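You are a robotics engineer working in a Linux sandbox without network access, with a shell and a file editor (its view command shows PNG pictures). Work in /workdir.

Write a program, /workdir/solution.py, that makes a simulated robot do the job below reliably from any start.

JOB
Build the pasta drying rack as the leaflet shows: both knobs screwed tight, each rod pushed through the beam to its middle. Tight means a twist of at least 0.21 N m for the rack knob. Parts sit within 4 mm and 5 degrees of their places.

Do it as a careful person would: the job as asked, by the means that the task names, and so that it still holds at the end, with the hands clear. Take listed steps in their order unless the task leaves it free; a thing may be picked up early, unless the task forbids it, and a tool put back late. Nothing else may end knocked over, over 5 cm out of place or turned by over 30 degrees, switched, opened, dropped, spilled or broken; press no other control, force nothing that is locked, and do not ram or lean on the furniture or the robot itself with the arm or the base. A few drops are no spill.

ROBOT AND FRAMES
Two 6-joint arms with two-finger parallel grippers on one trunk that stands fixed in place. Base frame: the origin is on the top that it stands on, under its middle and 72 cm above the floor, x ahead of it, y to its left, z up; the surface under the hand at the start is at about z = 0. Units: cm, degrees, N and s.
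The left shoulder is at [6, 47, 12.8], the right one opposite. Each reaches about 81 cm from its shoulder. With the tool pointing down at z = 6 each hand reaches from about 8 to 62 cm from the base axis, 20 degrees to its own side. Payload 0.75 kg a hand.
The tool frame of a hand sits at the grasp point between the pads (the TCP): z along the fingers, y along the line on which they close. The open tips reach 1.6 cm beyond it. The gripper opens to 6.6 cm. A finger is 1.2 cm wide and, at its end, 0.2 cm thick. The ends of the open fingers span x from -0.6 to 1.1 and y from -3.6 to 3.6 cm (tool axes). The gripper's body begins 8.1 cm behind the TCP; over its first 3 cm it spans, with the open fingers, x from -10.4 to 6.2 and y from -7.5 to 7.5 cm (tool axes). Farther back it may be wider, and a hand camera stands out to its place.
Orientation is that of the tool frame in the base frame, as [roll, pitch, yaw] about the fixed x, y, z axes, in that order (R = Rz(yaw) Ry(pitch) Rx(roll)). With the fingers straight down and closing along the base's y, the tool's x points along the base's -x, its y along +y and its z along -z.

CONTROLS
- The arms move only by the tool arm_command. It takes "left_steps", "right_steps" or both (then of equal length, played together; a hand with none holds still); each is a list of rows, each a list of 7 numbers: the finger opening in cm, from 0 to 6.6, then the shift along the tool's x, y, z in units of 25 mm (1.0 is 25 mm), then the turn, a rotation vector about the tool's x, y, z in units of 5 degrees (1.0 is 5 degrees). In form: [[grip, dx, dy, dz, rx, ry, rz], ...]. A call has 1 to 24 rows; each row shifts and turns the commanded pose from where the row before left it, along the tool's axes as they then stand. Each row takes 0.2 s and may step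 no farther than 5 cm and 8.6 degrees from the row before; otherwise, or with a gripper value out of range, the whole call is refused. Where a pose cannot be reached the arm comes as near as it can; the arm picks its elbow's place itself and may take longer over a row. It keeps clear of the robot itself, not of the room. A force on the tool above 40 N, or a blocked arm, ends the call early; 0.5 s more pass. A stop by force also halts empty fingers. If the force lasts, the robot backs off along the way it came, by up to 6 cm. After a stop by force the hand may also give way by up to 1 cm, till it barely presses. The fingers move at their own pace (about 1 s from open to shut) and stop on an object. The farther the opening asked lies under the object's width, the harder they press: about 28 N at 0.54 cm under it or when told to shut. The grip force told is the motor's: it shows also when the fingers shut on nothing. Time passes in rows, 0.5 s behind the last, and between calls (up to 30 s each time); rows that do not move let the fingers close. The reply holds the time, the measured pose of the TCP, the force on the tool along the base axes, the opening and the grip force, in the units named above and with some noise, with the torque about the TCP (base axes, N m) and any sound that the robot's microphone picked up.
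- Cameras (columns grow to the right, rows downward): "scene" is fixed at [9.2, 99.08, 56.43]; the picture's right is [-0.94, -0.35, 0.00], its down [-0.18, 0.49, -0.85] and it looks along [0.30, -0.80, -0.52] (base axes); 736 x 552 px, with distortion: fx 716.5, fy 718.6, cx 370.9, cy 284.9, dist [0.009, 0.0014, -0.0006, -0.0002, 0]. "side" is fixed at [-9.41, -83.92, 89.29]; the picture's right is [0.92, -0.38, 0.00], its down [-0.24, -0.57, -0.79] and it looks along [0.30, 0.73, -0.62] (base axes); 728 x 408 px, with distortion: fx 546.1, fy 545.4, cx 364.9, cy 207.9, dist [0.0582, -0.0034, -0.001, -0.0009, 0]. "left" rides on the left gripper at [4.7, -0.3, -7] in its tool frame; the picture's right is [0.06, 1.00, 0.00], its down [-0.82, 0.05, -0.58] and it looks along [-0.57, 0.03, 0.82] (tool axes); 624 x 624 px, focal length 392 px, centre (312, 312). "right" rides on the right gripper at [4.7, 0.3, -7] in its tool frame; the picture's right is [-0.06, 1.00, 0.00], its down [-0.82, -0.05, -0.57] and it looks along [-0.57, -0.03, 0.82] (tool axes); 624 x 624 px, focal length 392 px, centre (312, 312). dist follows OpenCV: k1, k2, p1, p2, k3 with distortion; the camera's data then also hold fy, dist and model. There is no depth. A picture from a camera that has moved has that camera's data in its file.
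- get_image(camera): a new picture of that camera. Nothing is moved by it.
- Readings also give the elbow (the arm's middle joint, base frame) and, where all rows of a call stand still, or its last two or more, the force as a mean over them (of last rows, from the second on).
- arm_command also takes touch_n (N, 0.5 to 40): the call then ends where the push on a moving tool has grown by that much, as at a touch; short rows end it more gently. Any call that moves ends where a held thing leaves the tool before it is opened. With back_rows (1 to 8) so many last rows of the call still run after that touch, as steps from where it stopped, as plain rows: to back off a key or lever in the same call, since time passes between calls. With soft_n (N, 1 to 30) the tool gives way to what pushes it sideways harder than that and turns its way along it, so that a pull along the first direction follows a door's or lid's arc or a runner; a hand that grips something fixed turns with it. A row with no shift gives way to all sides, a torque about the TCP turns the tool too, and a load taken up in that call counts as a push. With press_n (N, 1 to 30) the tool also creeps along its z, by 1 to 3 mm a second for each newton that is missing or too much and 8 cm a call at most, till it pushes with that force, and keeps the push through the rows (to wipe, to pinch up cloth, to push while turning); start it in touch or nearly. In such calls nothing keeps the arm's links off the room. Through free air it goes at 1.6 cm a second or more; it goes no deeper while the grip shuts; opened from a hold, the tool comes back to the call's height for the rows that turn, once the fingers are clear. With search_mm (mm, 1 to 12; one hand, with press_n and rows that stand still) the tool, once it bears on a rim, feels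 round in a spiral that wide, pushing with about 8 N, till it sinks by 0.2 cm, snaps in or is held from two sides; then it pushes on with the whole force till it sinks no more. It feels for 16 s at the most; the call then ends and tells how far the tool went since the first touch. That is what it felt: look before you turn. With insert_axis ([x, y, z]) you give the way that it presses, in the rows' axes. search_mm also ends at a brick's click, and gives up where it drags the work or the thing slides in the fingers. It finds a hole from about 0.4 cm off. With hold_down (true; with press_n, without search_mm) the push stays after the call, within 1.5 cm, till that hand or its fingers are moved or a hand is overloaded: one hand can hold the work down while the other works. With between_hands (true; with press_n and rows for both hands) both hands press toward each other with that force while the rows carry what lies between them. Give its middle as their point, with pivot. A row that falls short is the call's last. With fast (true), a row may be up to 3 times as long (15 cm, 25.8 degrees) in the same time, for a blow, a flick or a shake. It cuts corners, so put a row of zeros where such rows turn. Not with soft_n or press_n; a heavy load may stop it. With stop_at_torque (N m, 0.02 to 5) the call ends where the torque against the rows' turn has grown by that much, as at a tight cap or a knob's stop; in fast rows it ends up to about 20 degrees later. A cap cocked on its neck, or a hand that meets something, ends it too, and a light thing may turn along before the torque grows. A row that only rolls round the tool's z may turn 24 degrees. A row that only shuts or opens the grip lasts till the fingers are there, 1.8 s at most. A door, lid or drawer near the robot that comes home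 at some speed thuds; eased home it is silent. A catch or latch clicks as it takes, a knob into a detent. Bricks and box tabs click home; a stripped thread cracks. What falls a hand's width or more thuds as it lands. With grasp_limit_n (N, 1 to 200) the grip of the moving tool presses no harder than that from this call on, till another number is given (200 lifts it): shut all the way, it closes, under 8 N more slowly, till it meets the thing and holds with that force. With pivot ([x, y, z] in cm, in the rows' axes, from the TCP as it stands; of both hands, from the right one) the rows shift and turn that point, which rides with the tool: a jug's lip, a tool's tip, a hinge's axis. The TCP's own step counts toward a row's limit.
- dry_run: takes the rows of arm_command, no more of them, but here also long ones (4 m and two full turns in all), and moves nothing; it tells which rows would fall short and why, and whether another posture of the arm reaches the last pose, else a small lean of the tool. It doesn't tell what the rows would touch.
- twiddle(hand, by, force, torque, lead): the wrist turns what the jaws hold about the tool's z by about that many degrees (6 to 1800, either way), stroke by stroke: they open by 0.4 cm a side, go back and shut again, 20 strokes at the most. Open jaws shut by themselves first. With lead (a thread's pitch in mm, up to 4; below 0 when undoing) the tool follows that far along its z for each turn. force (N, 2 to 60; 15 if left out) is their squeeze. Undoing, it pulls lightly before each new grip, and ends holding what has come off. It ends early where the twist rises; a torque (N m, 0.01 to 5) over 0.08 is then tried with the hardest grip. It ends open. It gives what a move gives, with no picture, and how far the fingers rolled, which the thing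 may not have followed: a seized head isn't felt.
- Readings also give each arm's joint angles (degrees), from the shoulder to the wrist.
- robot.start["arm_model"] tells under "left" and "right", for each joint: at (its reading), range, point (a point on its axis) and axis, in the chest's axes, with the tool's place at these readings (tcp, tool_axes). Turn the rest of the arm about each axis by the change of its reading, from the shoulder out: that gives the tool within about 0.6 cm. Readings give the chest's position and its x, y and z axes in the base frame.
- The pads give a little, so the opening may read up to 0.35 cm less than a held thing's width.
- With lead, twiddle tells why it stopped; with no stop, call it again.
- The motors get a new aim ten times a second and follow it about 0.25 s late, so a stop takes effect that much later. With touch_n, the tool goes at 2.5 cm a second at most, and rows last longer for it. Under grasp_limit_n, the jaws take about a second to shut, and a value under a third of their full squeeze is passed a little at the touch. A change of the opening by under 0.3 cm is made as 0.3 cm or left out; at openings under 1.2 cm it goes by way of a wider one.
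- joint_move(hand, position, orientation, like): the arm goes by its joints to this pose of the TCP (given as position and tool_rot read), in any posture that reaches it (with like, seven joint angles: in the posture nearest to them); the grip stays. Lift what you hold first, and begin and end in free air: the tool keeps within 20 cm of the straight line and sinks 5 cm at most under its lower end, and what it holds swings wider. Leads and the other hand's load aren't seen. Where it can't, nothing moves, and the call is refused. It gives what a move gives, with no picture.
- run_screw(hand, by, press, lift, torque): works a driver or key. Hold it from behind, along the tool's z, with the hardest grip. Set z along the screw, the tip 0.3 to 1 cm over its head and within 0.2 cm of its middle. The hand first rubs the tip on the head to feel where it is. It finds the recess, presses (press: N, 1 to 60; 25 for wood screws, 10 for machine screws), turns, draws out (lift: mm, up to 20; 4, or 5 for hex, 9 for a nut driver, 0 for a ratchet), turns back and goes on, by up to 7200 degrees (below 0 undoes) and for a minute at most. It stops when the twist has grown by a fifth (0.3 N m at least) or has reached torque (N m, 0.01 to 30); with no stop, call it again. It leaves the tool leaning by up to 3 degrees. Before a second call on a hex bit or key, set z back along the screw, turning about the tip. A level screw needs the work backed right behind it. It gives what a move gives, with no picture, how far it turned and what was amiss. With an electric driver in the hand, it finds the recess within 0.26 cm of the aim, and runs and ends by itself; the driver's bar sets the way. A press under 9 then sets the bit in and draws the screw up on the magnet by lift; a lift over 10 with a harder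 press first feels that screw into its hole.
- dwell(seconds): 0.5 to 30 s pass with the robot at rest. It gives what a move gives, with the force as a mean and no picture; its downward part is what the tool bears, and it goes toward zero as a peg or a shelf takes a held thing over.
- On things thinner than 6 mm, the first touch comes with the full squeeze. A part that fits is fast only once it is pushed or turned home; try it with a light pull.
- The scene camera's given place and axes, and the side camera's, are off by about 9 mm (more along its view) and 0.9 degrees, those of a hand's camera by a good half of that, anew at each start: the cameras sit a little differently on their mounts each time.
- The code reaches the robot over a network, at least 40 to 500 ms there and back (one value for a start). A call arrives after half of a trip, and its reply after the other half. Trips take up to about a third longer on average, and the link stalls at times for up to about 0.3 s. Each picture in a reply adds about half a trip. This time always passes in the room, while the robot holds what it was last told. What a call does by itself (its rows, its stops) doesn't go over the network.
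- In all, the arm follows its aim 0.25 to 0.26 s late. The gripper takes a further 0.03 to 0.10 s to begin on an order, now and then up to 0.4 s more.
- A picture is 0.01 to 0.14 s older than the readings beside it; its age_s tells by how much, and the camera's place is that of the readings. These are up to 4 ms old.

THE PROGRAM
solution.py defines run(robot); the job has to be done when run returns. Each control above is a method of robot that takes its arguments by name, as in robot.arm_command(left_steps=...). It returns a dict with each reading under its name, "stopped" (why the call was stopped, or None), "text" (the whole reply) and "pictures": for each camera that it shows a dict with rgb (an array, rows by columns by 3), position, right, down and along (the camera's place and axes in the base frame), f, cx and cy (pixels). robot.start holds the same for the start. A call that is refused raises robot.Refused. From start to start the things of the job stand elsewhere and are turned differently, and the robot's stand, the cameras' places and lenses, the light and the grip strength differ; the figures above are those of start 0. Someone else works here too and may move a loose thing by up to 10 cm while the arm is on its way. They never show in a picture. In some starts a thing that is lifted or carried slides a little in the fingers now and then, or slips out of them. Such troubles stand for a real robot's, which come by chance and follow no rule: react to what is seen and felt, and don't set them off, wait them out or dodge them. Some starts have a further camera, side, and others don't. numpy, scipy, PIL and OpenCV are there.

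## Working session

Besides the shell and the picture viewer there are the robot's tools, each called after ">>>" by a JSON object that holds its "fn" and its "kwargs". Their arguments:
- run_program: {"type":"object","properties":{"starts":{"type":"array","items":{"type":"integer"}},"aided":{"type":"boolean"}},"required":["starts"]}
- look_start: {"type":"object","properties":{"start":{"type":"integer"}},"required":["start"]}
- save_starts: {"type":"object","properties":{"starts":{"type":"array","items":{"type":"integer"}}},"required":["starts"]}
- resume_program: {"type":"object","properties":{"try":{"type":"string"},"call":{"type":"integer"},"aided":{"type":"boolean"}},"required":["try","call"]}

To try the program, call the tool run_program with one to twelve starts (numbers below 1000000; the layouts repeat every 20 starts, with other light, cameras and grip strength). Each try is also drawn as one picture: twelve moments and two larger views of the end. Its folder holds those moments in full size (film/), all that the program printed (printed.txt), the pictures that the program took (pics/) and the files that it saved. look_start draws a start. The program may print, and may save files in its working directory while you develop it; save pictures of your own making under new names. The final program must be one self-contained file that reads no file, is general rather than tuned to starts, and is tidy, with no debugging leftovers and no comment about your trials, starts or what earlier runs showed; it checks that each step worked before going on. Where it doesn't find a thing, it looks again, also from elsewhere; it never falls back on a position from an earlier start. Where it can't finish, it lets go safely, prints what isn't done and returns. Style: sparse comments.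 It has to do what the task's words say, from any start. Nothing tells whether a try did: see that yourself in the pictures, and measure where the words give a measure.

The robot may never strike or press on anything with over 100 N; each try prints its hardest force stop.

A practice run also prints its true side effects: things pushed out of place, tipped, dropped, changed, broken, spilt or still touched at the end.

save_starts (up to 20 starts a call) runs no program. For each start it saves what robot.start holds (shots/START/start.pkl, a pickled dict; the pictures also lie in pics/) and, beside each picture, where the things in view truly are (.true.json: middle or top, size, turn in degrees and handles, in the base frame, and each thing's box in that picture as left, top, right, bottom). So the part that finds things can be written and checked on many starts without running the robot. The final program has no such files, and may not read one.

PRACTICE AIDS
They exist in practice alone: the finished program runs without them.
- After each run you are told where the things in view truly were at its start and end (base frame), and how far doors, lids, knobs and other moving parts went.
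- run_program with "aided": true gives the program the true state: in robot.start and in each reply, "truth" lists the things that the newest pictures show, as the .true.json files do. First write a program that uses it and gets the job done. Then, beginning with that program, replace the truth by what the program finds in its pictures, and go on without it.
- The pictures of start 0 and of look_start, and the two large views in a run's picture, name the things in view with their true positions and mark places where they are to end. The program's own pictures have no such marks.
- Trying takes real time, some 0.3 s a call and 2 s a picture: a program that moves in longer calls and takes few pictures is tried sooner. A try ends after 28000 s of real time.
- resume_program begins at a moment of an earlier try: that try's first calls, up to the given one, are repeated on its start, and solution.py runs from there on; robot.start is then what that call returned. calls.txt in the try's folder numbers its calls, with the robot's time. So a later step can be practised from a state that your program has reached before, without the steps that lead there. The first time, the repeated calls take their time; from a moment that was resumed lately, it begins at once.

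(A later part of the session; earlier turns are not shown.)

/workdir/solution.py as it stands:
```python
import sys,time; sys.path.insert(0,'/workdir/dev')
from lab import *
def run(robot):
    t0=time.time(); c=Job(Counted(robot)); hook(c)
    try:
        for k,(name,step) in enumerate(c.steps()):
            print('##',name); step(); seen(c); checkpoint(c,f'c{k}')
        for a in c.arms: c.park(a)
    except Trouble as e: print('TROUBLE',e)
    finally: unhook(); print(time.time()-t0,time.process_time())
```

View /workdir/runs/034_start0/film.png

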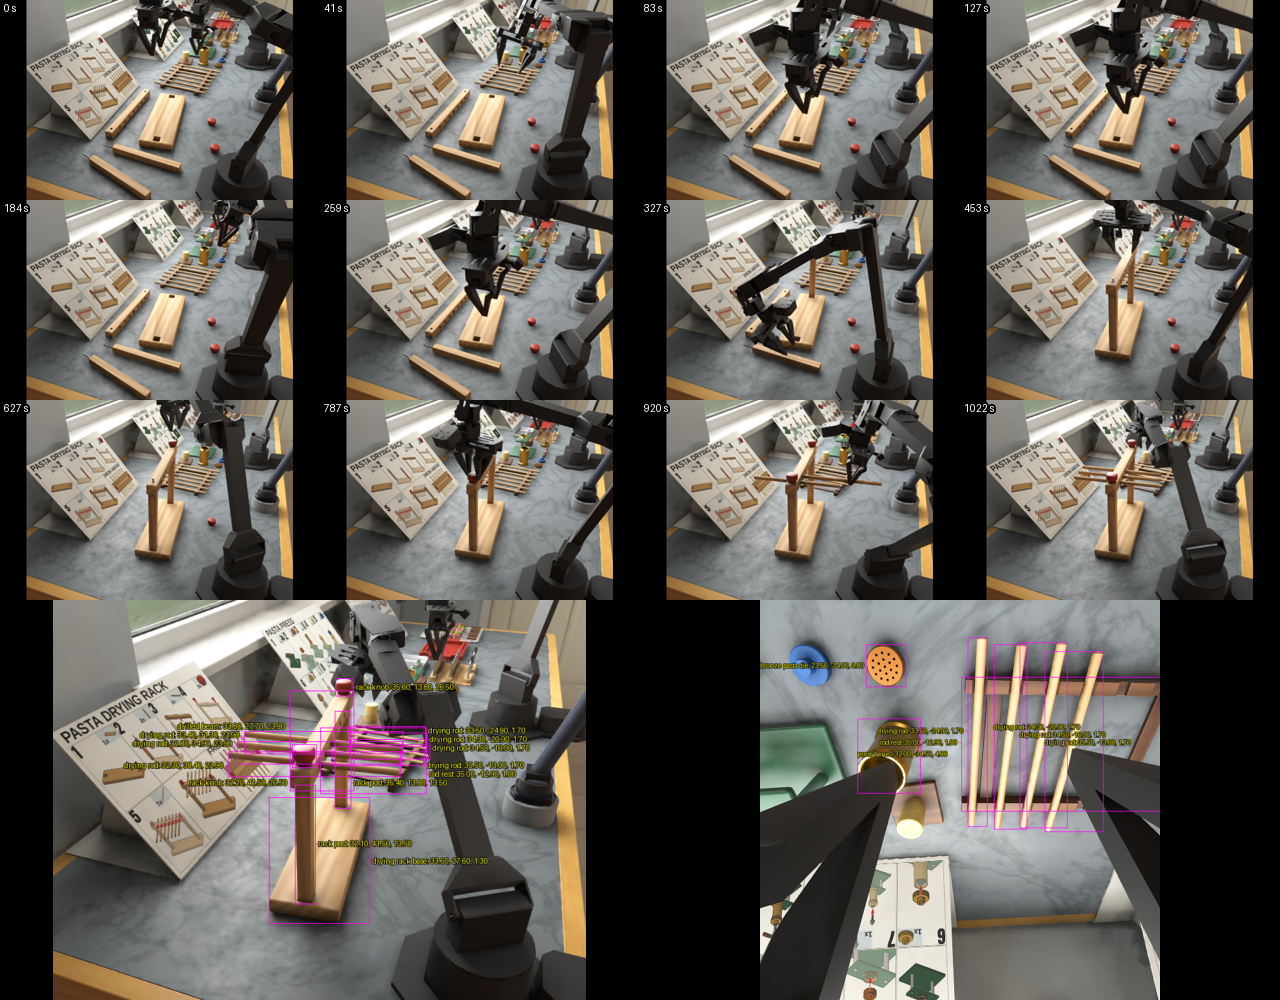

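```bash
cd /workdir; wc -l src/*.py dev/*.py solution.py; cat src/a_geometry.py src/b_shapes.py
```

```text
    89 src/a_geometry.py
   112 src/b_shapes.py
   173 src/c_vision.py
    69 src/c_zfinding.py
   199 src/d_arm.py
   147 src/d_planning.py
   264 src/e_cell.py
   332 src/f_job.py
    67 dev/ba.py
    14 dev/f.py
    54 dev/kit.py
    97 dev/lab.py
    30 dev/lay.py
     8 dev/m.py
    36 dev/mock.py
     4 dev/p.py
    15 dev/plot.py
    12 dev/t1.py
     6 dev/t10.py
     6 dev/t11.py
     9 dev/t12.py
     9 dev/t13.py
     9 dev/t14.py
     7 dev/t15.py
    11 dev/t16.py
    16 dev/t17.py
     8 dev/t18.py
    32 dev/t19.py
    63 dev/t2.py
    19 dev/t20.py
    13 dev/t21.py
    11 dev/t22.py
    15 dev/t23.py
    14 dev/t24.py
    39 dev/t3.py
     7 dev/t4.py
     6 dev/t5.py
    25 dev/t6.py
    14 dev/t7.py
    62 dev/t8.py
    84 dev/t9.py
    77 dev/vis.py
    10 solution.py
  2294 total
"""Builds the pasta drying rack: posts, beam, knobs, rods. Lengths in cm, angles in degrees."""
import itertools

import cv2
import numpy as np
from scipy.linalg import block_diag
from scipy.spatial.transform import Rotation

X, Y, Z = np.eye(3)
DOWN = np.diag([-1.0, 1.0, -1.0])
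inv = np.linalg.inv
norm = np.linalg.norm


class Trouble(Exception):
    """A step did not work and may be tried again."""


def unit(v):
    return v / np.maximum(norm(v, axis=-1, keepdims=True), 1e-9)


def rot(vector):
    return cv2.Rodrigues(np.radians(np.asarray(vector, float)))[0]


def turn_of(R):
    return Rotation.from_matrix(R).as_rotvec(degrees=True)


def pose(R=None, p=(0, 0, 0)):
    M = np.eye(4)
    M[:3, :3] = np.eye(3) if R is None else R
    M[:3, 3] = p
    return M


def shift(*p):
    return pose(None, np.ravel(p))


def twist(x):
    return pose(rot(x[3:]), x[:3])


def untwist(M):
    return np.r_[M[:3, 3], turn_of(M[:3, :3])]


def apply(M, P):
    return np.asarray(P) @ M[:3, :3].T + M[:3, 3]


def blend(A, B, s):
    return pose(rot(s * turn_of(B[:3, :3] @ A[:3, :3].T)) @ A[:3, :3], A[:3, 3] + s * (B - A)[:3, 3])


def square(R):
    u, _, v = np.linalg.svd(R)
    return u @ v


def heading(v):
    return np.degrees(np.arctan2(v[1], v[0]))


def angle(a, b):
    return np.degrees(np.arctan2(norm(np.cross(a, b)), np.dot(a, b)))


def swing(a, b):
    """The least rotation that takes one direction to another."""
    return rot(unit(np.cross(a, b)) * angle(a, b))


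def about(point, R):
    return pose(R, point - R @ point)


def spin(axis, degrees):
    """Rotation matrices about a base axis, for an array of angles."""
    a = np.radians(degrees)
    i, j = (axis + 1) % 3, (axis + 2) % 3
    R = np.zeros(np.shape(a) + (3, 3))
    R[..., axis, axis] = 1
    R[..., i, i] = R[..., j, j] = np.cos(a)
    R[..., j, i] = np.sin(a)
    R[..., i, j] = -np.sin(a)
    return R


# Outlines. A row holds: point, tangent, the normals of the two faces that meet, rounding, kind.

WOOD, SOCKET, HOLE, RED, PLAIN = range(5)


def edge(a, b, rounding, n1, n2, kind, step=0.4):
    count = max(4, int(norm(b - a) / step))
    points = a + np.outer((np.arange(count) + 0.5) / count, b - a)
    return np.hstack([points, np.tile(np.r_[unit(b - a), n1, n2, rounding, kind], (count, 1))])


def box_outline(size, rounding, centre=(0, 0, 0)):
    half, axes, rows = np.array(size) / 2 - rounding, np.eye(3), []
    for k, s, t in itertools.product(range(3), (-1, 1), (-1, 1)):
        n1, n2 = s * axes[k - 1], t * axes[k - 2]
        middle, along = centre + half * (n1 + n2), half * axes[k]
        rows.append(edge(middle - along, middle + along, rounding, n1, n2, WOOD, 0.4 if half[k] > 3 else 0.2))
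    return np.vstack(rows)


def socket_outline(centre):
    rows = []
    for n in (X, -X, Y, -Y):
        middle, along = centre - n * 1.33 - Z * 0.2, np.cross(n, Z) * 0.9
        rows.append(edge(middle - along, middle + along, 0.2, Z, n, SOCKET, 0.15))
    return np.vstack(rows)


def ring(centre, axis, radius, kind, rounding=0.0, count=16):
    u = unit(np.cross(axis, [0.3, 0.5, 0.8]))
    a = np.arange(count) * 2 * np.pi / count
    out = np.outer(np.cos(a), u) + np.outer(np.sin(a), np.cross(axis, u))
    return np.hstack([centre + radius * out, np.cross(axis, out), np.tile(axis, (count, 1)),
                      -out if kind == HOLE else out, np.tile([rounding, kind], (count, 1))])


def cylinder_outline(a, b, radius, kind, step=0.4):
    return np.vstack([edge(a, b, radius, 0 * X, 0 * X, kind, step), edge(b, a, radius, 0 * X, 0 * X, kind, step)])


def placed(M, rows):
    return np.hstack([apply(M, rows[:, :3]), rows[:, 3:12] @ np.kron(np.eye(3), M[:3, :3].T), rows[:, 12:]])


def contour(rows, eye):
    """The outline's points as seen from eye, their outward normals, and which of them show."""
    point, tangent, n1, n2, rounding, kind = rows[:, :3], rows[:, 3:6], rows[:, 6:9], rows[:, 9:12], rows[:, 12], rows[:, 13]
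    sight = unit(eye - point)
    out = unit(np.cross(tangent, sight))
    out[np.sum(out * (n2 + n1 * (kind != HOLE)[:, None]), 1) < 0] *= -1
    face1, face2 = np.sum(sight * n1, 1), np.sum(sight * n2, 1)
    shows = (np.sum(out * n1, 1) > -0.01) & (np.sum(out * n2, 1) > -0.01)
    shows = np.where(kind == HOLE, face1 > 0.72, shows)
    shows &= (kind != SOCKET) | (face1 > 0.3) & (face2 < -0.1)
    return point + rounding[:, None] * out, out, shows


SOCKET_Y, SOCKET_DEPTH = 14.0, 2.1
POST_LENGTH, STUD_LENGTH = 22.0, 3.9
HOLE_YS = 3.6 * np.arange(-3, 4)
ROD_LENGTH = 24.0

SIZES = {"base": (11, 32, 2.6), "beam": (2.8, 32, 2.8), "post": (2.2, 2.2, POST_LENGTH),
         "rod": (ROD_LENGTH, 1, 1), "knob": (3, 3, 2.4)}
OUTLINES = {
    "base": np.vstack([box_outline(SIZES["base"], 0.4)] +
                      [socket_outline(s * SOCKET_Y * Y + 1.3 * Z) for s in (-1, 1)]),
    "beam": np.vstack([box_outline(SIZES["beam"], 0.2)] +
                      [ring(s * SOCKET_Y * Y + 1.29 * n, n, 0.365, HOLE) for s in (-1, 1) for n in (Z, -Z)] +
                      [ring(y * Y + 1.285 * n, n, 0.535, HOLE) for y in HOLE_YS for n in (X, -X)]),
    "post": box_outline(SIZES["post"], 0.15),
    "rod": np.vstack([cylinder_outline(-11.8 * X, 11.8 * X, 0.5, WOOD)] +
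                     [ring(11.9 * n, n, 0.4, WOOD, 0.1, 24) for n in (X, -X)]),
    "knob": np.vstack([ring(0.84 * Z, Z, 1.09, RED, 0.38, 48), ring(-0.08 * Z, -Z, 1.09, RED, 0.38, 48)]),
}


class Part:
    """A rigid part. Its place is kept in the frame of its holder: an arm, another part, or none."""

    def __init__(self, kind, place):
        self.kind, self.place, self.holder, self.origin = kind, place, None, None
        self.half, self.outline = np.array(SIZES[kind]) / 2, OUTLINES[kind]

    @property
    def pose(self):
        return self.holder.pose @ self.place if self.holder else self.place

    @pose.setter
    def pose(self, M):
        self.place = inv(self.holder.pose) @ M if self.holder else M

    @property
    def box(self):
        stud = Z * STUD_LENGTH / 2 * (self.kind == "post")
        return self.pose @ shift(stud), self.half + stud

    def hand_to(self, holder):
        M = self.pose
        self.holder = holder
        self.pose = M

    def lines_up(self, eye, points):
        """Which points of its own frame are seen behind this part, and which against it."""
        ray = points - eye
        ray[np.abs(ray) < 1e-9] = 1e-9
        t = (np.array([-1, 1])[:, None, None] * (self.half + 0.1) - eye) / ray
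        enter, leave = t.min(0).max(1), t.max(0).min(1)
        hit, nearer = (enter < leave) & (leave > 0), enter < 1 - 0.3 / norm(ray, axis=1)
        return hit & nearer, hit & ~nearer
```

```bash
cd /workdir; cat src/c_vision.py src/c_zfinding.py
```

```text
# Seeing

# One finger as the hand camera sees it, in the tool's frame with y counted from its pad.
FINGER = np.array([[0.8, 0, 1.65], [-0.2, 0, 1.65], [-2.2, 0.5, -5.5], [-2.2, 0.5, -9],
                   [-2.2, 12, -9], [1.4, 12, -2.4], [1.4, 3.0, -2.4], [0.8, 0.2, 1.65]])


def sample(image, pixels):
    pixels = pixels.astype(np.float32)
    return cv2.remap(image, pixels[..., 0], pixels[..., 1], cv2.INTER_LINEAR)


class View:
    """One picture of a hand camera."""

    def __init__(self, arm, picture):
        self.arm, self.joints, self.rgb = arm, arm.read_joints, picture["rgb"]
        self.tool, self.width, self.pose = arm.tool, arm.width, arm.tool @ arm.mount
        self.focus, self.centre = picture["f"], np.array([picture["cx"], picture["cy"]]) - 0.5
        self.colour = cv2.GaussianBlur(self.rgb.astype(np.float32), (0, 0), 0.7)
        red, green, blue = cv2.split(self.colour)
        self.grey, self.red = (red + green + blue) / 3, (red - green) / (red + green + 20)
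        self.hue = (red - green) / np.maximum(red - blue, 1)
        warmth = (red - blue) / (red + blue + 20) + np.interp(red, [120, 200, 225, 250], [-0.13, -0.07, -0.07, 0.03])
        self.wood = (np.clip(warmth / 0.14, 0, 1) * np.clip((arm.wood_hue + 0.16 - self.hue) / 0.06, 0, 1)).astype(np.float32)
        self.free = self.clear_of_fingers(arm)

    def clear_of_fingers(self, arm):
        free = np.ones(self.grey.shape, np.uint8)
        for side in (-1, 1):
            corners = self.project(apply(arm.tool, (FINGER + Y * arm.width / 2) * [1, side, 1]))
            cv2.fillPoly(free, [corners.round().astype(np.int32)], 0)
        margin = 9 if arm.calibrated else 41
        return cv2.erode(free, np.ones((margin, margin), np.uint8)).astype(np.float32)

    def pixels(self, P):
        return self.focus * P[..., :2] / np.maximum(P[..., 2:], 0.5) + self.centre

    def project(self, points):
        return self.pixels(apply(inv(self.pose), points))

    def rays(self, pixels):
        flat = (np.asarray(pixels, float) - self.centre) / self.focus
        return unit(np.concatenate([flat, np.ones_like(flat[..., :1])], -1) @ self.pose[:3, :3].T)

    def seek(self, pixels, normals, kinds, reach):
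        """Offsets along the normals to the picture's edges; where one was found; where one could be."""
        offsets = np.arange(-reach - 3, reach + 3.01, 0.5)
        grid = pixels[:, None] + normals[:, None] * offsets[:, None]
        across = normals[:, None, ::-1] * [1, -1]

        def profile(image):
            return sum(sample(image, grid + k * across) for k in (-1, 0, 1)) / 3

        def fall(values, span=3):
            return np.roll(values, span, 1) - np.roll(values, -span, 1)

        colour, wood = profile(self.colour), profile(self.wood)
        shade = fall(np.log(colour.mean(2) + 20))
        shadowed = 0.8 * np.minimum(np.abs(shade), 0.45) * np.roll(wood, 3, 1)
        coarse = np.select([kinds[:, None] == kind for kind in (WOOD, RED, PLAIN)],
                           [fall(wood) + shadowed, 2.5 * fall(profile(self.red)), 2 * np.abs(shade)], 1.5 * shade)
        free = sample(self.free, grid) > 0.99
        free &= np.roll(free, 6, 1) & np.roll(free, -6, 1) & (np.abs(offsets) <= reach)
        rows = np.arange(len(pixels))
        k = np.argmax(coarse * free * np.exp(-0.5 * (offsets / (0.8 * reach)) ** 2), 1)
        open_view = free[:, len(offsets) // 2]
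        found = open_view & free[rows, k] & (coarse[rows, k] > 0.2)
        step = fall(colour, 4)[rows, k]
        fine = np.sum(fall(colour, 2) * (step - 0.9 * step.mean(1, keepdims=True))[:, None], 2)
        k = np.argmax(np.where(np.abs(np.arange(len(offsets)) - k[:, None]) <= 3, fine, -1e9), 1)
        k = np.clip(k, 1, len(offsets) - 2)
        before, peak, after = (fine[rows, k + d] for d in (-1, 0, 1))
        found &= (peak > before) & (peak >= after)
        return offsets[k] + 0.25 * (before - after) / np.where(found, before - 2 * peak + after, -1), found, open_view

    def relative(self, part):
        """The part's pose in the camera's frame."""
        return inv(self.arm.mount) @ part.place if part.holder is self.arm else inv(self.pose) @ part.pose

    def edges_of(self, part, others, reach):
        """The part's outline rows with an edge point, these points, their normals, and how many were sought."""
        M = self.relative(part)
        points, out, shows = contour(part.outline, inv(M)[:3, 3])
        P, kinds = apply(M, points), part.outline[:, 13].copy()
        shows &= (P[:, 2] > 2) & np.all(np.abs(self.pixels(P) - self.centre) < self.centre - 3, 1)
        if not shows.any():
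            return part.outline[:0], P[:0, :2], P[:0, :2], 0
        for other in others:
            if other is not part:
                back = inv(self.relative(other))
                behind, against = other.lines_up(back[:3, 3], apply(back, P))
                shows &= ~behind
                kinds[against & (kinds == WOOD)] = PLAIN
        rows, P, out, kinds = part.outline[shows], P[shows], out[shows] @ M[:3, :3].T, kinds[shows]
        if not len(rows):
            return rows, P[:, :2], P[:, :2], 0
        pixels = self.pixels(P)
        normals = unit(self.pixels(P + 0.01 * rows[:, 3:6] @ M[:3, :3].T) - pixels)[:, ::-1] * [1, -1]
        normals[np.sum((self.pixels(P + 0.01 * out) - pixels) * normals, 1) < 0] *= -1
        offsets, found, open_view = self.seek(pixels, normals, kinds, reach)
        found &= (kinds != PLAIN) | (reach < 9)
        sought = np.sum(open_view & (kinds != PLAIN) | found)
        return rows[found], (pixels + normals * offsets[:, None])[found], normals[found], sought


def misfit(view, part, rows, targets, normals):
    """Distances of the outline from its edge points, and their slopes for a twist of part and camera."""
    M = view.relative(part)
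    points = contour(rows, inv(M)[:3, 3])[0]
    P = apply(M, points)
    depth = np.maximum(P[:, 2:], 0.5)
    slope = view.focus / depth * np.c_[normals, -np.sum(normals * P[:, :2] / depth, 1)]
    local = slope @ M[:3, :3]
    return (np.sum((view.pixels(P) - targets) * normals, 1), np.c_[local, np.radians(np.cross(points, local))],
            -np.c_[slope, np.radians(np.cross(P, slope))] * (part.holder is not view.arm))


FIXED = (1e-4,) * 6
STEADY = (0.04,) * 3 + (0.06,) * 3


def spread_about(frame, part, spread):
    """The covariance, in the part's frame, of shifts and turns that are independent in another frame."""
    M = inv(part.pose) @ frame
    carry = np.kron(np.eye(2), M[:3, :3])
    carry[:3, 3:] = np.radians(np.cross(M[:3, 3], M[:3, :3].T).T)
    return carry @ np.diag(np.square(spread)) @ carry.T


class Fit:
    """Moves parts and cameras, each within its spread, till the outlines lie on the pictures' edges."""

    def __init__(self, views, spreads, others=(), reaches=(12, 8, 5, 3, 3)):
        parts = [thing for thing in spreads if thing not in views]
        things = parts + list(views)
        priors = [thing.pose for thing in things]
        spreads = [spreads.get(thing, STEADY) for thing in things]
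        weights = block_diag(*[inv(s if np.ndim(s) == 2 else np.diag(np.square(s))) for s in spreads])
        others = list(dict.fromkeys([*parts, *others]))
        members = [(i, member) for i, part in enumerate(parts) for member in others
                   if member is part or member.holder is part and member not in parts and member.kind != "rod"]
        for reach in reaches:
            found = [(i, j, member, *view.edges_of(member, others, reach))
                     for i, member in members for j, view in enumerate(views, len(parts))]
            found = [entry for entry in found if entry[-1]]
            for scale in np.array([0.8, 0.4, 0.25, 0.17]) * reach:
                drift = np.concatenate([untwist(inv(prior) @ thing.pose) for prior, thing in zip(priors, things)])
                hessian, gradient = weights.copy(), weights @ drift
                self.matched, self.expected = {p: [p.outline[:0]] for p in others}, dict.fromkeys(others, 0)
                for i, j, member, rows, targets, normals, expected in found:
                    own = rows if member is parts[i] else placed(member.place, rows)
                    error, *slopes = misfit(things[j], parts[i], own, targets, normals)
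                    slopes, block = np.hstack(slopes), np.r_[6 * i:6 * i + 6, 6 * j:6 * j + 6]
                    weight = 1 / (1 + (error / scale) ** 2) ** 2 / (1 + scale ** 2)
                    hessian[np.ix_(block, block)] += slopes.T @ (slopes * weight[:, None])
                    gradient[block] += slopes.T @ (weight * error)
                    self.matched[member].append(rows[np.abs(error) < 1.0])
                    self.expected[member] += expected
                steps = np.linalg.solve(hessian, -gradient).reshape(-1, 6)
                for thing, M in [(thing, thing.pose @ twist(x)) for thing, x in zip(things, steps)]:
                    thing.pose = M
        self.matched = {p: np.vstack(rows) for p, rows in self.matched.items()}
        covariance = inv(hessian)
        self.covariance = {thing: covariance[6 * i:6 * i + 6, 6 * i:6 * i + 6] for i, thing in enumerate(things)}

    def share(self, part):
        return len(self.matched[part]) / max(self.expected[part], 30)

    def doubt(self, part):
        return np.sqrt(np.diag(self.covariance[part]))


# Finding parts: the pictures are laid flat on the table and searched for each part's footprint.

CELL = 0.25
GROUND = np.stack(np.meshgrid(np.arange(-3, 60, CELL), np.arange(-44, 76, CELL), indexing="ij"), -1)
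CORNERS = np.array(list(itertools.product((-1, 1), repeat=3)))
RESTING = {"base": (rot(-90 * Z), 1.3), "beam": (rot(-90 * Z), 1.4), "post": (rot(90 * Y), 1.1),
           "rod": (np.eye(3), 1.7), "knob": (np.eye(3), 1.2)}


def plan_view(views, kind, known):
    """From -0.5 (table) to 0.5 (the part's colour); 0 where the table is hidden."""
    points = np.dstack([GROUND, np.full(GROUND.shape[:2], RESTING[kind][1])])
    total, weights = 0, 1e-12
    for view in views:
        free = view.free.copy()
        for part in known:
            corners = view.pixels(apply(view.relative(part), CORNERS * (part.half + 0.25)))
            cv2.fillConvexPoly(free, cv2.convexHull(corners.round().astype(np.int32)), 0)
        sight, pixels = view.pose[:3, 3] - points, view.project(points)
        weight = sight[..., 2] ** 6 / norm(sight, axis=-1) ** 8 * (sample(free, pixels) > 0.99)
        colour = np.clip(view.red * 5 - 0.9, 0, 1) if kind == "knob" else view.wood
        total, weights = total + weight * (sample(colour, pixels) - 0.5), weights + weight
    return (total / weights).astype(np.float32)


def footprint(kind, yaw):
    length, width, height = np.abs(RESTING[kind][0] @ SIZES[kind])
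    gap, count = 0.2 * height + 0.15, int((length / 2 + 3) / CELL)
    cells = np.stack(np.meshgrid(*[np.arange(-count, count + 1) * CELL] * 2, indexing="ij"), -1)
    along, across = np.moveaxis(np.abs(cells @ spin(2, yaw)[:2, :2]), -1, 0) - [[[length / 2]], [[width / 2]]]
    inside = (along < -0.2) & (across < -0.15)
    sides = (along < 0) & (across > gap) & (across < gap + 0.8)
    ends = (across < 0) & (along > gap) & (along < gap + 1.2)
    return (inside / inside.sum() - 0.65 * sides / sides.sum() - 0.35 * ends / ends.sum()).astype(np.float32)


def candidates(views, kind, known):
    """Parts of that kind where the pictures suggest one, the likeliest first."""
    plan = plan_view(views, kind, known)
    yaws = np.arange(-90, 90, 180 if kind == "knob" else 2.5)
    scores = np.array([cv2.filter2D(plan, -1, footprint(kind, yaw), borderType=cv2.BORDER_CONSTANT) for yaw in yaws])
    best, which = scores.max(0), scores.argmax(0)
    R, height = RESTING[kind]
    for _ in range(20):
        cell = np.unravel_index(best.argmax(), best.shape)
        if best[cell] < 0.4:
            return
        turn = spin(2, yaws[which[cell]] + 180 * (kind in ("base", "beam") and yaws[which[cell]] < 0))
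        part = Part(kind, pose(turn @ R, (*GROUND[cell], height)))
        best[np.all(np.abs((GROUND - GROUND[cell]) @ turn[:2, :2]) < np.abs(R @ part.half)[:2] + 1.2, -1)] = 0
        yield part


def stud_contrast(views, post, others):
    """How much a thin pin stands out beyond the post's +z end."""
    contrasts = [0]
    for view in views:
        M = view.relative(post)
        axis = apply(M, np.outer(np.linspace(12, 14.5, 10), Z))
        across = unit(np.cross(axis, M[:3, 2]))
        pixels = view.pixels(axis[:, None] + across[:, None] * np.linspace(-0.7, 0.7, 15)[:, None])
        backs = [(other, inv(view.relative(other))) for other in others if other is not post]
        hidden = any(other.lines_up(back[:3, 3], apply(back, axis))[0].any() for other, back in backs)
        if not hidden and axis[:, 2].min() > 2 and sample(view.free, pixels).min() > 0.99:
            grey = np.log(sample(view.grey, pixels) + 20)
            contrasts.append(np.median(np.abs(np.diff(grey[:, 2:-2], 2)).sum(1)))
    return np.mean(sorted(contrasts)[-3:])
```

```bash
cd /workdir; cat src/d_arm.py src/d_planning.py
```

```text
# Arms

class Arm:
    """One arm. Its poses are true ones: the readings corrected by the joints' biases, found by calibration."""

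    def __init__(self, cell, name):
        self.cell, self.name = cell, name
        start = cell.reading
        model, picture = start["arm_model"][name], start["pictures"][name]
        self.used = [0, 1, 3, 4, 5, 6]
        shoulder, elbow, wrist = np.array(model["point"])[[1, 3, 5]]
        self.shoulder = shoulder + start["chest position"]
        self.lengths = norm([elbow - shoulder, wrist - elbow, model["tcp"] - wrist], axis=1)
        self.signs = np.array([model["axis"][0][2], 1, 1] * 2).round()
        self.signs[5] = self.signs[0]
        self.limits = np.array(model["range"])[self.used]
        upper = rot(-Z * self.signs[0] * model["at"][0]) @ (elbow - shoulder)
        self.crook = np.degrees(np.arctan2(upper[0], upper[2])) - model["at"][1]
        self.bias, self.offset, self.calibrated, self.wood_hue = np.zeros(6), np.zeros(3), False, 0.6
        self.refresh()
        self.grip, self.command = min(6.6, self.width), self.tool
        axes = square(np.column_stack([picture["right"], picture["down"], picture["along"]]))
        self.mount = self.given_mount = inv(self.tool) @ pose(axes, picture["position"])
        # A joint comes to rest off its aim by its sag, less its frictional play along the way it moved.
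        self.lag = np.c_[[0, 0.6, 0.4, 0, 0.1, 0], [0.2, 0.7, 0.45, 0.25, 0.2, 0.25]]
        self.lag_doubt = np.tile(np.diag([0.5, 0.15]) ** 2, (6, 1, 1))

    def refresh(self):
        """Takes in the readings; joint angles and tool pose together are finer than either."""
        read = {key: self.cell.reading[f"{self.name}_{key}"]
                for key in ("joint angles", "tool_rot", "position", "width", "wrist_torque")}
        q = np.array(read["joint angles"])[self.used] * self.signs
        told = pose(Rotation.from_euler("xyz", read["tool_rot"], degrees=True).as_matrix(), read["position"])
        misses = np.array([untwist(M) for M in inv(told) @ self.tool_at(q + np.eye(7, 6, -1) * 0.1, 0)]) * np.repeat([4, 1], 3)
        slopes = (misses[1:] - misses[0]) / 0.1
        self.read_joints = q - np.linalg.solve(slopes @ slopes.T + np.eye(6), slopes @ misses[0])
        self.joints = self.read_joints + self.bias
        self.tool = self.tool_at(self.joints)
        self.width, self.torque = read["width"], self.tool[:3, 2] @ read["wrist_torque"]

    @property
    def pose(self):
        return self.tool

    def links(self, q, offset=None):
        """Elbow, wrist and tool pose, for one posture or an array of them."""
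        q = np.moveaxis(np.asarray(q, float), -1, 0)
        plane = spin(2, q[0])
        elbow = self.shoulder + (self.offset if offset is None else offset)
        elbow = elbow + self.lengths[0] * (plane @ spin(1, q[1] + self.crook))[..., 2]
        fore = plane @ spin(1, q[1] + q[2])
        wrist = elbow + self.lengths[1] * fore[..., 2]
        tool = np.zeros(wrist.shape[:-1] + (4, 4))
        tool[..., :3, :3] = fore @ spin(2, q[3]) @ spin(1, q[4]) @ spin(2, q[5])
        tool[..., :3, 3] = wrist + self.lengths[2] * tool[..., :3, 2]
        tool[..., 3, 3] = 1
        return elbow, wrist, tool

    def tool_at(self, q, offset=None):
        return self.links(q, offset)[2]

    def posture(self, tool, slack=0):
        """The joint angles for a tool pose, elbow up and wrist bent; None where it is out of reach."""
        upper, fore, hand = self.lengths
        wrist = tool[:3, 3] - hand * tool[:3, 2] - self.shoulder - self.offset
        far = norm(wrist)
        if not 12 < far < upper + fore - 0.02:
            return None
        lean = angle(Z, wrist) - np.degrees(np.arccos((upper ** 2 + far ** 2 - fore ** 2) / (2 * upper * far)))
        bend = 180 - np.degrees(np.arccos((upper ** 2 + fore ** 2 - far ** 2) / (2 * upper * fore)))
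        R = (spin(2, heading(wrist)) @ spin(1, lean + bend)).T @ tool[:3, :3]
        q = np.array([heading(wrist), lean - self.crook, bend + self.crook,
                      heading(R[:, 2]), angle(Z, R[:, 2]), heading([-R[2, 0], R[2, 1]])])
        return q if self.slack(q) > slack else None

    def slack(self, q):
        """Degrees to spare before a joint limit, or a straight wrist or elbow."""
        q = q - self.bias
        return min(np.min(q - self.limits[:, 0]) - 3, np.min(self.limits[:, 1] - q) - 3, q[..., 4].min() - 14,
                   q[..., 2].min() - self.crook - 12)

    def look(self):
        return View(self, self.cell.picture(self.name))

    def send(self, rows, **options):
        for first in range(0, len(rows), 24):
            steps = np.round(rows[first:first + 24], 5)
            stopped = self.cell.call("arm_command", **{self.name + "_steps": steps.tolist()}, **options)["stopped"]
            for row in steps:
                self.command = self.command @ twist(row[1:] * np.repeat([2.5, 5], 3))
            if stopped:
                self.command = self.tool_at(self.read_joints, 0)
            self.cell.check_hold(self)
            if stopped:
                return stopped
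        return None

    def drive(self, path, free=True, rest=0, **options):
        """Through these postures, one a row, with the joints' sag and play allowed for."""
        before = self.joints
        way = np.tanh(np.diff([before, *path], axis=0) * len(path) / 0.04)
        aims = path - self.bias - self.lag[:, 0] + way * self.lag[:, 1]
        rows, last = [], self.command
        for goal in self.tool_at(aims, 0):
            x = untwist(inv(last) @ goal)
            count = int(max(norm(x[:3]) / 4.9, norm(x[3:]) / 8.5)) + 1
            for after in [blend(last, goal, (k + 1) / count) for k in range(count)]:
                rows.append([self.grip, *untwist(inv(last) @ after) / np.repeat([2.5, 5], 3)])
                last = after
        stopped = self.send(rows + [[self.grip] + [0] * 6] * rest, **options)
        self.lag_doubt += np.diag(np.square([0.02, 0.01] + np.array([0.02, 0.003]) * np.abs(self.joints - before).max()))
        if free and not stopped:
            went = self.joints - ([before] * 5 + list(path))[-6]
            self.learn_lag(self.read_joints - aims[-1], np.where(np.abs(went) > 0.05, np.sign(went), way[-1].round()))
        return stopped

    def learn_lag(self, offsets, ways):
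        for j in np.flatnonzero(ways):
            slope, doubt = np.array([1, -ways[j]]), self.lag_doubt[j]
            gain = doubt @ slope / (slope @ doubt @ slope + 0.05 ** 2)
            self.lag[j] += gain * np.clip(offsets[j] - slope @ self.lag[j], -1.5, 1.5)
            doubt -= np.outer(gain, slope @ doubt)
        self.lag[:, 1] = np.clip(self.lag[:, 1], 0.05, 1.5)

    def line(self, goal, speed):
        x = untwist(inv(self.tool) @ goal)
        count = int(max(norm(x[:3]) / speed, norm(x[3:]) / (3 * speed))) + 1
        return [blend(self.tool, goal, (k + 1) / count) for k in range(count)]

    def trace(self, tools, **options):
        path = [self.posture(tool, -7) for tool in tools]
        if any(q is None for q in path) or np.abs(np.diff([self.joints] + path, axis=0)).max() > 60:
            raise Trouble(f"the {self.name} arm cannot reach {tools[-1][:3, 3].round()}")
        return self.drive(np.array(path), **options)

    def move(self, goal, speed=1.5, **options):
        """Straight to a pose, by at most speed cm a row."""
        return self.trace(self.line(goal, speed), **options)

    def follow(self, path):
        """Along straight lines in joint space."""
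        postures = []
        for a, b in zip([self.joints] + path, path):
            ends = self.tool_at(np.linspace(a, b, 9))
            count = int(max(np.abs(b - a).max() / 6, norm(np.diff(ends[:, :3, 3], axis=0), axis=1).sum() / 3)) + 2
            s = np.arange(1, count + 1) / count
            postures += list(a + np.outer(s - 0.1 * np.sin(2 * np.pi * s), b - a))
        return self.drive(np.array(postures))

    def settle(self, goal, point=(0, 0, 0), within=0.08, tries=6):
        """Nudges the hand till a point of the tool's frame is where it would be at the goal."""
        for _ in range(tries):
            if norm(apply(goal, point) - apply(self.tool, point)) < within and norm(untwist(inv(goal) @ self.tool)[3:]) < 0.5:
                return True
            self.trace(self.line(goal, 0.5), rest=2)
        return False

    def roll(self, degrees, step, **options):
        count = int(np.ceil(abs(degrees) / step))
        return self.send([[self.grip, 0, 0, 0, 0, 0, degrees / count / 5]] * count, **options)

    def jaws(self, opening):
        if opening != self.grip:
            self.grip = opening
            self.send([[opening, 0, 0, 0, 0, 0, 0]])
            self.lag_doubt[:, 0, 0] += 0.1 ** 2


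def calibrate(arms, sightings, base):
    """Joint biases, camera mounts and the base's place, from where the cameras stood relative to the base."""
    start = base.pose
    spreads = np.r_[20, 20, 40, ([1, 0.6, 0.6, 3, 3, 4] + [0.5, 0.5, 0.8, 0.6, 0.6, 0.6] + [0.1] * 3) * len(arms)]

    def unpack(x):
        return dict(zip(arms, x[3:].reshape(-1, 15))), start @ twist([x[0], x[1], 0, 0, 0, x[2]])

    def residuals(x):
        own, place = unpack(x)
        out = [x / spreads]
        for view, seen, whiten in sightings:
            a = own[view.arm]
            camera = view.arm.tool_at(view.joints + a[:6], a[12:]) @ view.arm.given_mount @ twist(a[6:12])
            out.append(whiten @ untwist(inv(place @ seen) @ camera))
        return np.concatenate(out)

    x = np.concatenate([np.zeros(3)] + [np.r_[arm.bias, untwist(inv(arm.given_mount) @ arm.mount), arm.offset] for arm in arms])
    for _ in range(6):
        r = residuals(x)
        misses = norm(r[len(x):].reshape(-1, 6), axis=1)
        weight = np.r_[np.ones(len(x)), np.repeat(1 / np.hypot(1, misses / 4), 6)]
        slopes = np.array([residuals(x + step) - r for step in np.eye(len(x)) * 1e-3]).T / 1e-3
        x -= np.linalg.lstsq(slopes * weight[:, None], r * weight)[0]
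    own, base.pose = unpack(x)
    for arm, a in own.items():
        arm.bias, arm.mount, arm.offset = a[:6], arm.given_mount @ twist(a[6:12]), a[12:]
        arm.refresh()
    return misses


# Keeping clear. Arms and loads are balls (x, y, z, radius); everything else is boxes.

FINGER_BALLS = np.array([[0.0, 0.1, 1.35, 0.25], [0.6, 0.1, 1.35, 0.25], [-0.2, 0.4, 0.3, 0.4], [0.7, 0.4, 0.3, 0.4],
                         [-0.5, 0.9, -1.3, 0.8], [0.7, 0.9, -1.3, 0.8], [-0.9, 1.6, -3.3, 1.3], [0.8, 1.6, -3.3, 1.3],
                         [-0.9, 2.0, -5.3, 1.5], [0.8, 2.0, -5.3, 1.5]])
HAND_BALLS = np.array([[0, y, -7.4, 1.9] for y in (-6, -3, 0, 3, 6)] +
                      [[0, 0, -10.5, 3.7], [0, 0, -14, 3.4], [0, 0, -17, 3.3],
                       [-8.2, 0, -11.6, 3.1], [-4.8, 0, -11.6, 2.2], [5.0, 0, -7.8, 1.6]])


def box_distance(M, half, balls):
    d = np.abs(apply(inv(M), balls[..., :3])) - half
    return norm(np.maximum(d, 0), axis=-1) + np.minimum(d.max(-1), 0) - balls[..., 3]


def ball_distance(a, b):
    return (norm(a[..., :, None, :3] - b[..., None, :, :3], axis=-1) - a[..., :, None, 3] - b[..., None, :, 3]).min((-1, -2))


def part_balls(part):
    k = np.argmax(part.half)
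    radius = np.sort(part.half)[1] * (1.0 if part.kind in ("rod", "knob") else 1.3)
    reach = part.half[k] - radius
    along = np.linspace(-reach, reach + STUD_LENGTH * (part.kind == "post"), int(reach) + 1)
    return np.c_[np.outer(along, np.eye(3)[k]), np.full(len(along), radius)]


def moved(M, balls):
    centres = np.einsum("...ij,nj->...ni", M[..., :3, :3], balls[:, :3]) + M[..., None, :3, 3]
    return np.concatenate([centres, np.broadcast_to(balls[:, 3:], centres.shape[:-1] + (1,))], -1)


def hand_balls(opening):
    finger = FINGER_BALLS + [0, opening / 2, 0, 0]
    return np.vstack([finger, finger * [1, -1, 1, 1], HAND_BALLS])


def link_balls(a, b):
    centres = a[..., None, :] + np.linspace(0, 1, 7)[:, None] * (b - a)[..., None, :]
    return np.concatenate([centres, np.full(centres.shape[:-1] + (1,), 3.4)], -1)


class Room:
    """What is known to stand on the table, and ways for the arms between it."""

    def __init__(self, arms):
        self.arms, self.parts, self.fixtures = arms, [], {}
        self.random = np.random.default_rng(0)
        self.fixtures["mast"] = (shift(-2, 0, 30), np.array([6, 4.5, 30]))
        self.set_bounds(47, 100, -18)
        self.feet = np.array([[*arm.shoulder[:2], z, 8.7] for arm in arms for z in (2, 6, 10)])

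    def set_bounds(self, back, left, right):
        """The leaflet leans behind the parts, and other things stand to their right."""
        self.fixtures["leaflet"] = (pose(rot(-45 * Y), (back, left - 100, 0)) @ shift(-30 * Z), np.array([60, 100, 30]))
        self.fixtures["others"] = (shift(45, right - 40, 0), np.array([27, 40, 11]))

    def load(self, arm):
        return [part for part in self.parts if part.holder is arm]

    def balls(self, arm, q, opening=None, skip=()):
        elbow, wrist, tool = arm.links(q)
        hand = [hand_balls(arm.width if opening is None else opening)]
        hand += [moved(part.place, part_balls(part)) for part in self.load(arm) if part not in skip]
        return moved(tool, np.vstack(hand)), link_balls(elbow, wrist), link_balls(arm.shoulder + 0 * elbow, elbow)

    def clearance(self, arm, q, opening=None, skip=()):
        """The least gap around the arm and its load, for one posture or an array of them."""
        hand, fore, upper = self.balls(arm, q, opening, skip)
        body = np.concatenate([hand, fore], -2)
        boxes = [box for name, box in self.fixtures.items() if name not in skip]
        boxes += [part.box for part in self.parts if part.holder not in self.arms and part not in skip]
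        gaps = [box_distance(M, half, body).min(-1) for M, half in boxes]
        gaps += [ball_distance(hand, upper), ball_distance(hand, self.feet), (body[..., 2] - body[..., 3]).min(-1)]
        for other in self.arms:
            if other is not arm and other not in skip:
                gaps.append(ball_distance(body, np.vstack(self.balls(other, other.joints, None, skip))) - 1)
        return np.min(gaps, 0)

    def route(self, arm, goal, skip=(), margin=2.5):
        """Postures that lead to the goal in straight, clear legs."""
        start = arm.joints
        ends = [(q, self.clearance(arm, q, skip=skip)) for q in (start, goal)]

        def clear(a, b):
            qs = np.linspace(a, b, int(np.abs(b - a).max() / 2) + 2)
            need = np.min([gap - 0.3 + 0.1 * np.abs(qs - q).max(1) for q, gap in ends], 0)
            return np.all(self.clearance(arm, qs, skip=skip) > np.minimum(need, margin))

        if clear(start, goal):
            return [goal]
        trees, best = [[[start]], [[goal]]], []
        for k in range(900):
            spread = np.array([1, 1, 1, 1.5, 1.2, 1.5]) * min(10 + k / 5, 40)
            via = start + self.random.random() * (goal - start) + self.random.normal(size=6) * spread
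            if arm.slack(via) < 3 or self.clearance(arm, via, skip=skip) < margin:
                continue
            legs = [next((path + [via] for path in sorted(tree, key=lambda p: norm(p[-1] - via) + 30 * len(p))[:3]
                          if clear(path[-1], via)), None) for tree in trees]
            if all(legs):
                best.append(legs[0] + legs[1][-2::-1])
                if len(best) == 5:
                    break
            else:
                for tree, leg in zip(trees, legs):
                    tree += [leg] if leg else []
        if not best:
            raise Trouble(f"no clear way for the {arm.name} arm")
        return min(best, key=lambda path: norm(np.diff(path, axis=0), axis=1).sum())[1:]

    def fits(self, arm, tools, gap, opening=None, skip=()):
        """Whether the arm can go through these poses, which lie close together."""
        path = []
        for tool in tools:
            path.append(arm.posture(tool))
            if path[-1] is None or np.abs(path[-1] - path[-2:][0]).max() > 35:
                return False
        return self.clearance(arm, np.array(path), opening, skip).min() > gap

    def travel(self, arm, tool, skip=()):
        goal = arm.posture(tool, -3)
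        if goal is None:
            raise Trouble(f"the {arm.name} arm cannot reach {tool[:3, 3].round()}")
        stopped = arm.follow(self.route(arm, goal, skip))
        if stopped or norm((arm.tool - tool)[:3, 3]) > 2.5:
            raise Trouble(f"the {arm.name} arm did not get to {tool[:3, 3].round()}")

    def viewpoints(self, arm, target, distance, direction, stray):
        """Postures, with their lines of sight, in which the camera sees the target past the fingers."""
        sight = rot(-17 * Y) @ Z
        for k in range(300):
            along = rot(self.random.normal(size=3) * stray * k / 580) @ unit(np.asarray(direction, float))
            R = rot(along * self.random.uniform(-180, 180)) @ swing(sight, along)
            q = arm.posture(pose(R, target - distance * along - R @ arm.mount[:3, 3]), 4)
            if q is not None:
                yield q, along

    def vantage(self, arm, target, distance, direction, stray=50):
        def cost(option):
            return angle(option[1], direction) + 0.06 * norm(option[0] - arm.joints)

        for q, _ in sorted(self.viewpoints(arm, target, distance, direction, stray), key=cost):
            if self.clearance(arm, q) > 3:
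                return arm.tool_at(q)
        raise Trouble(f"the {arm.name} camera finds no place to look from")
```

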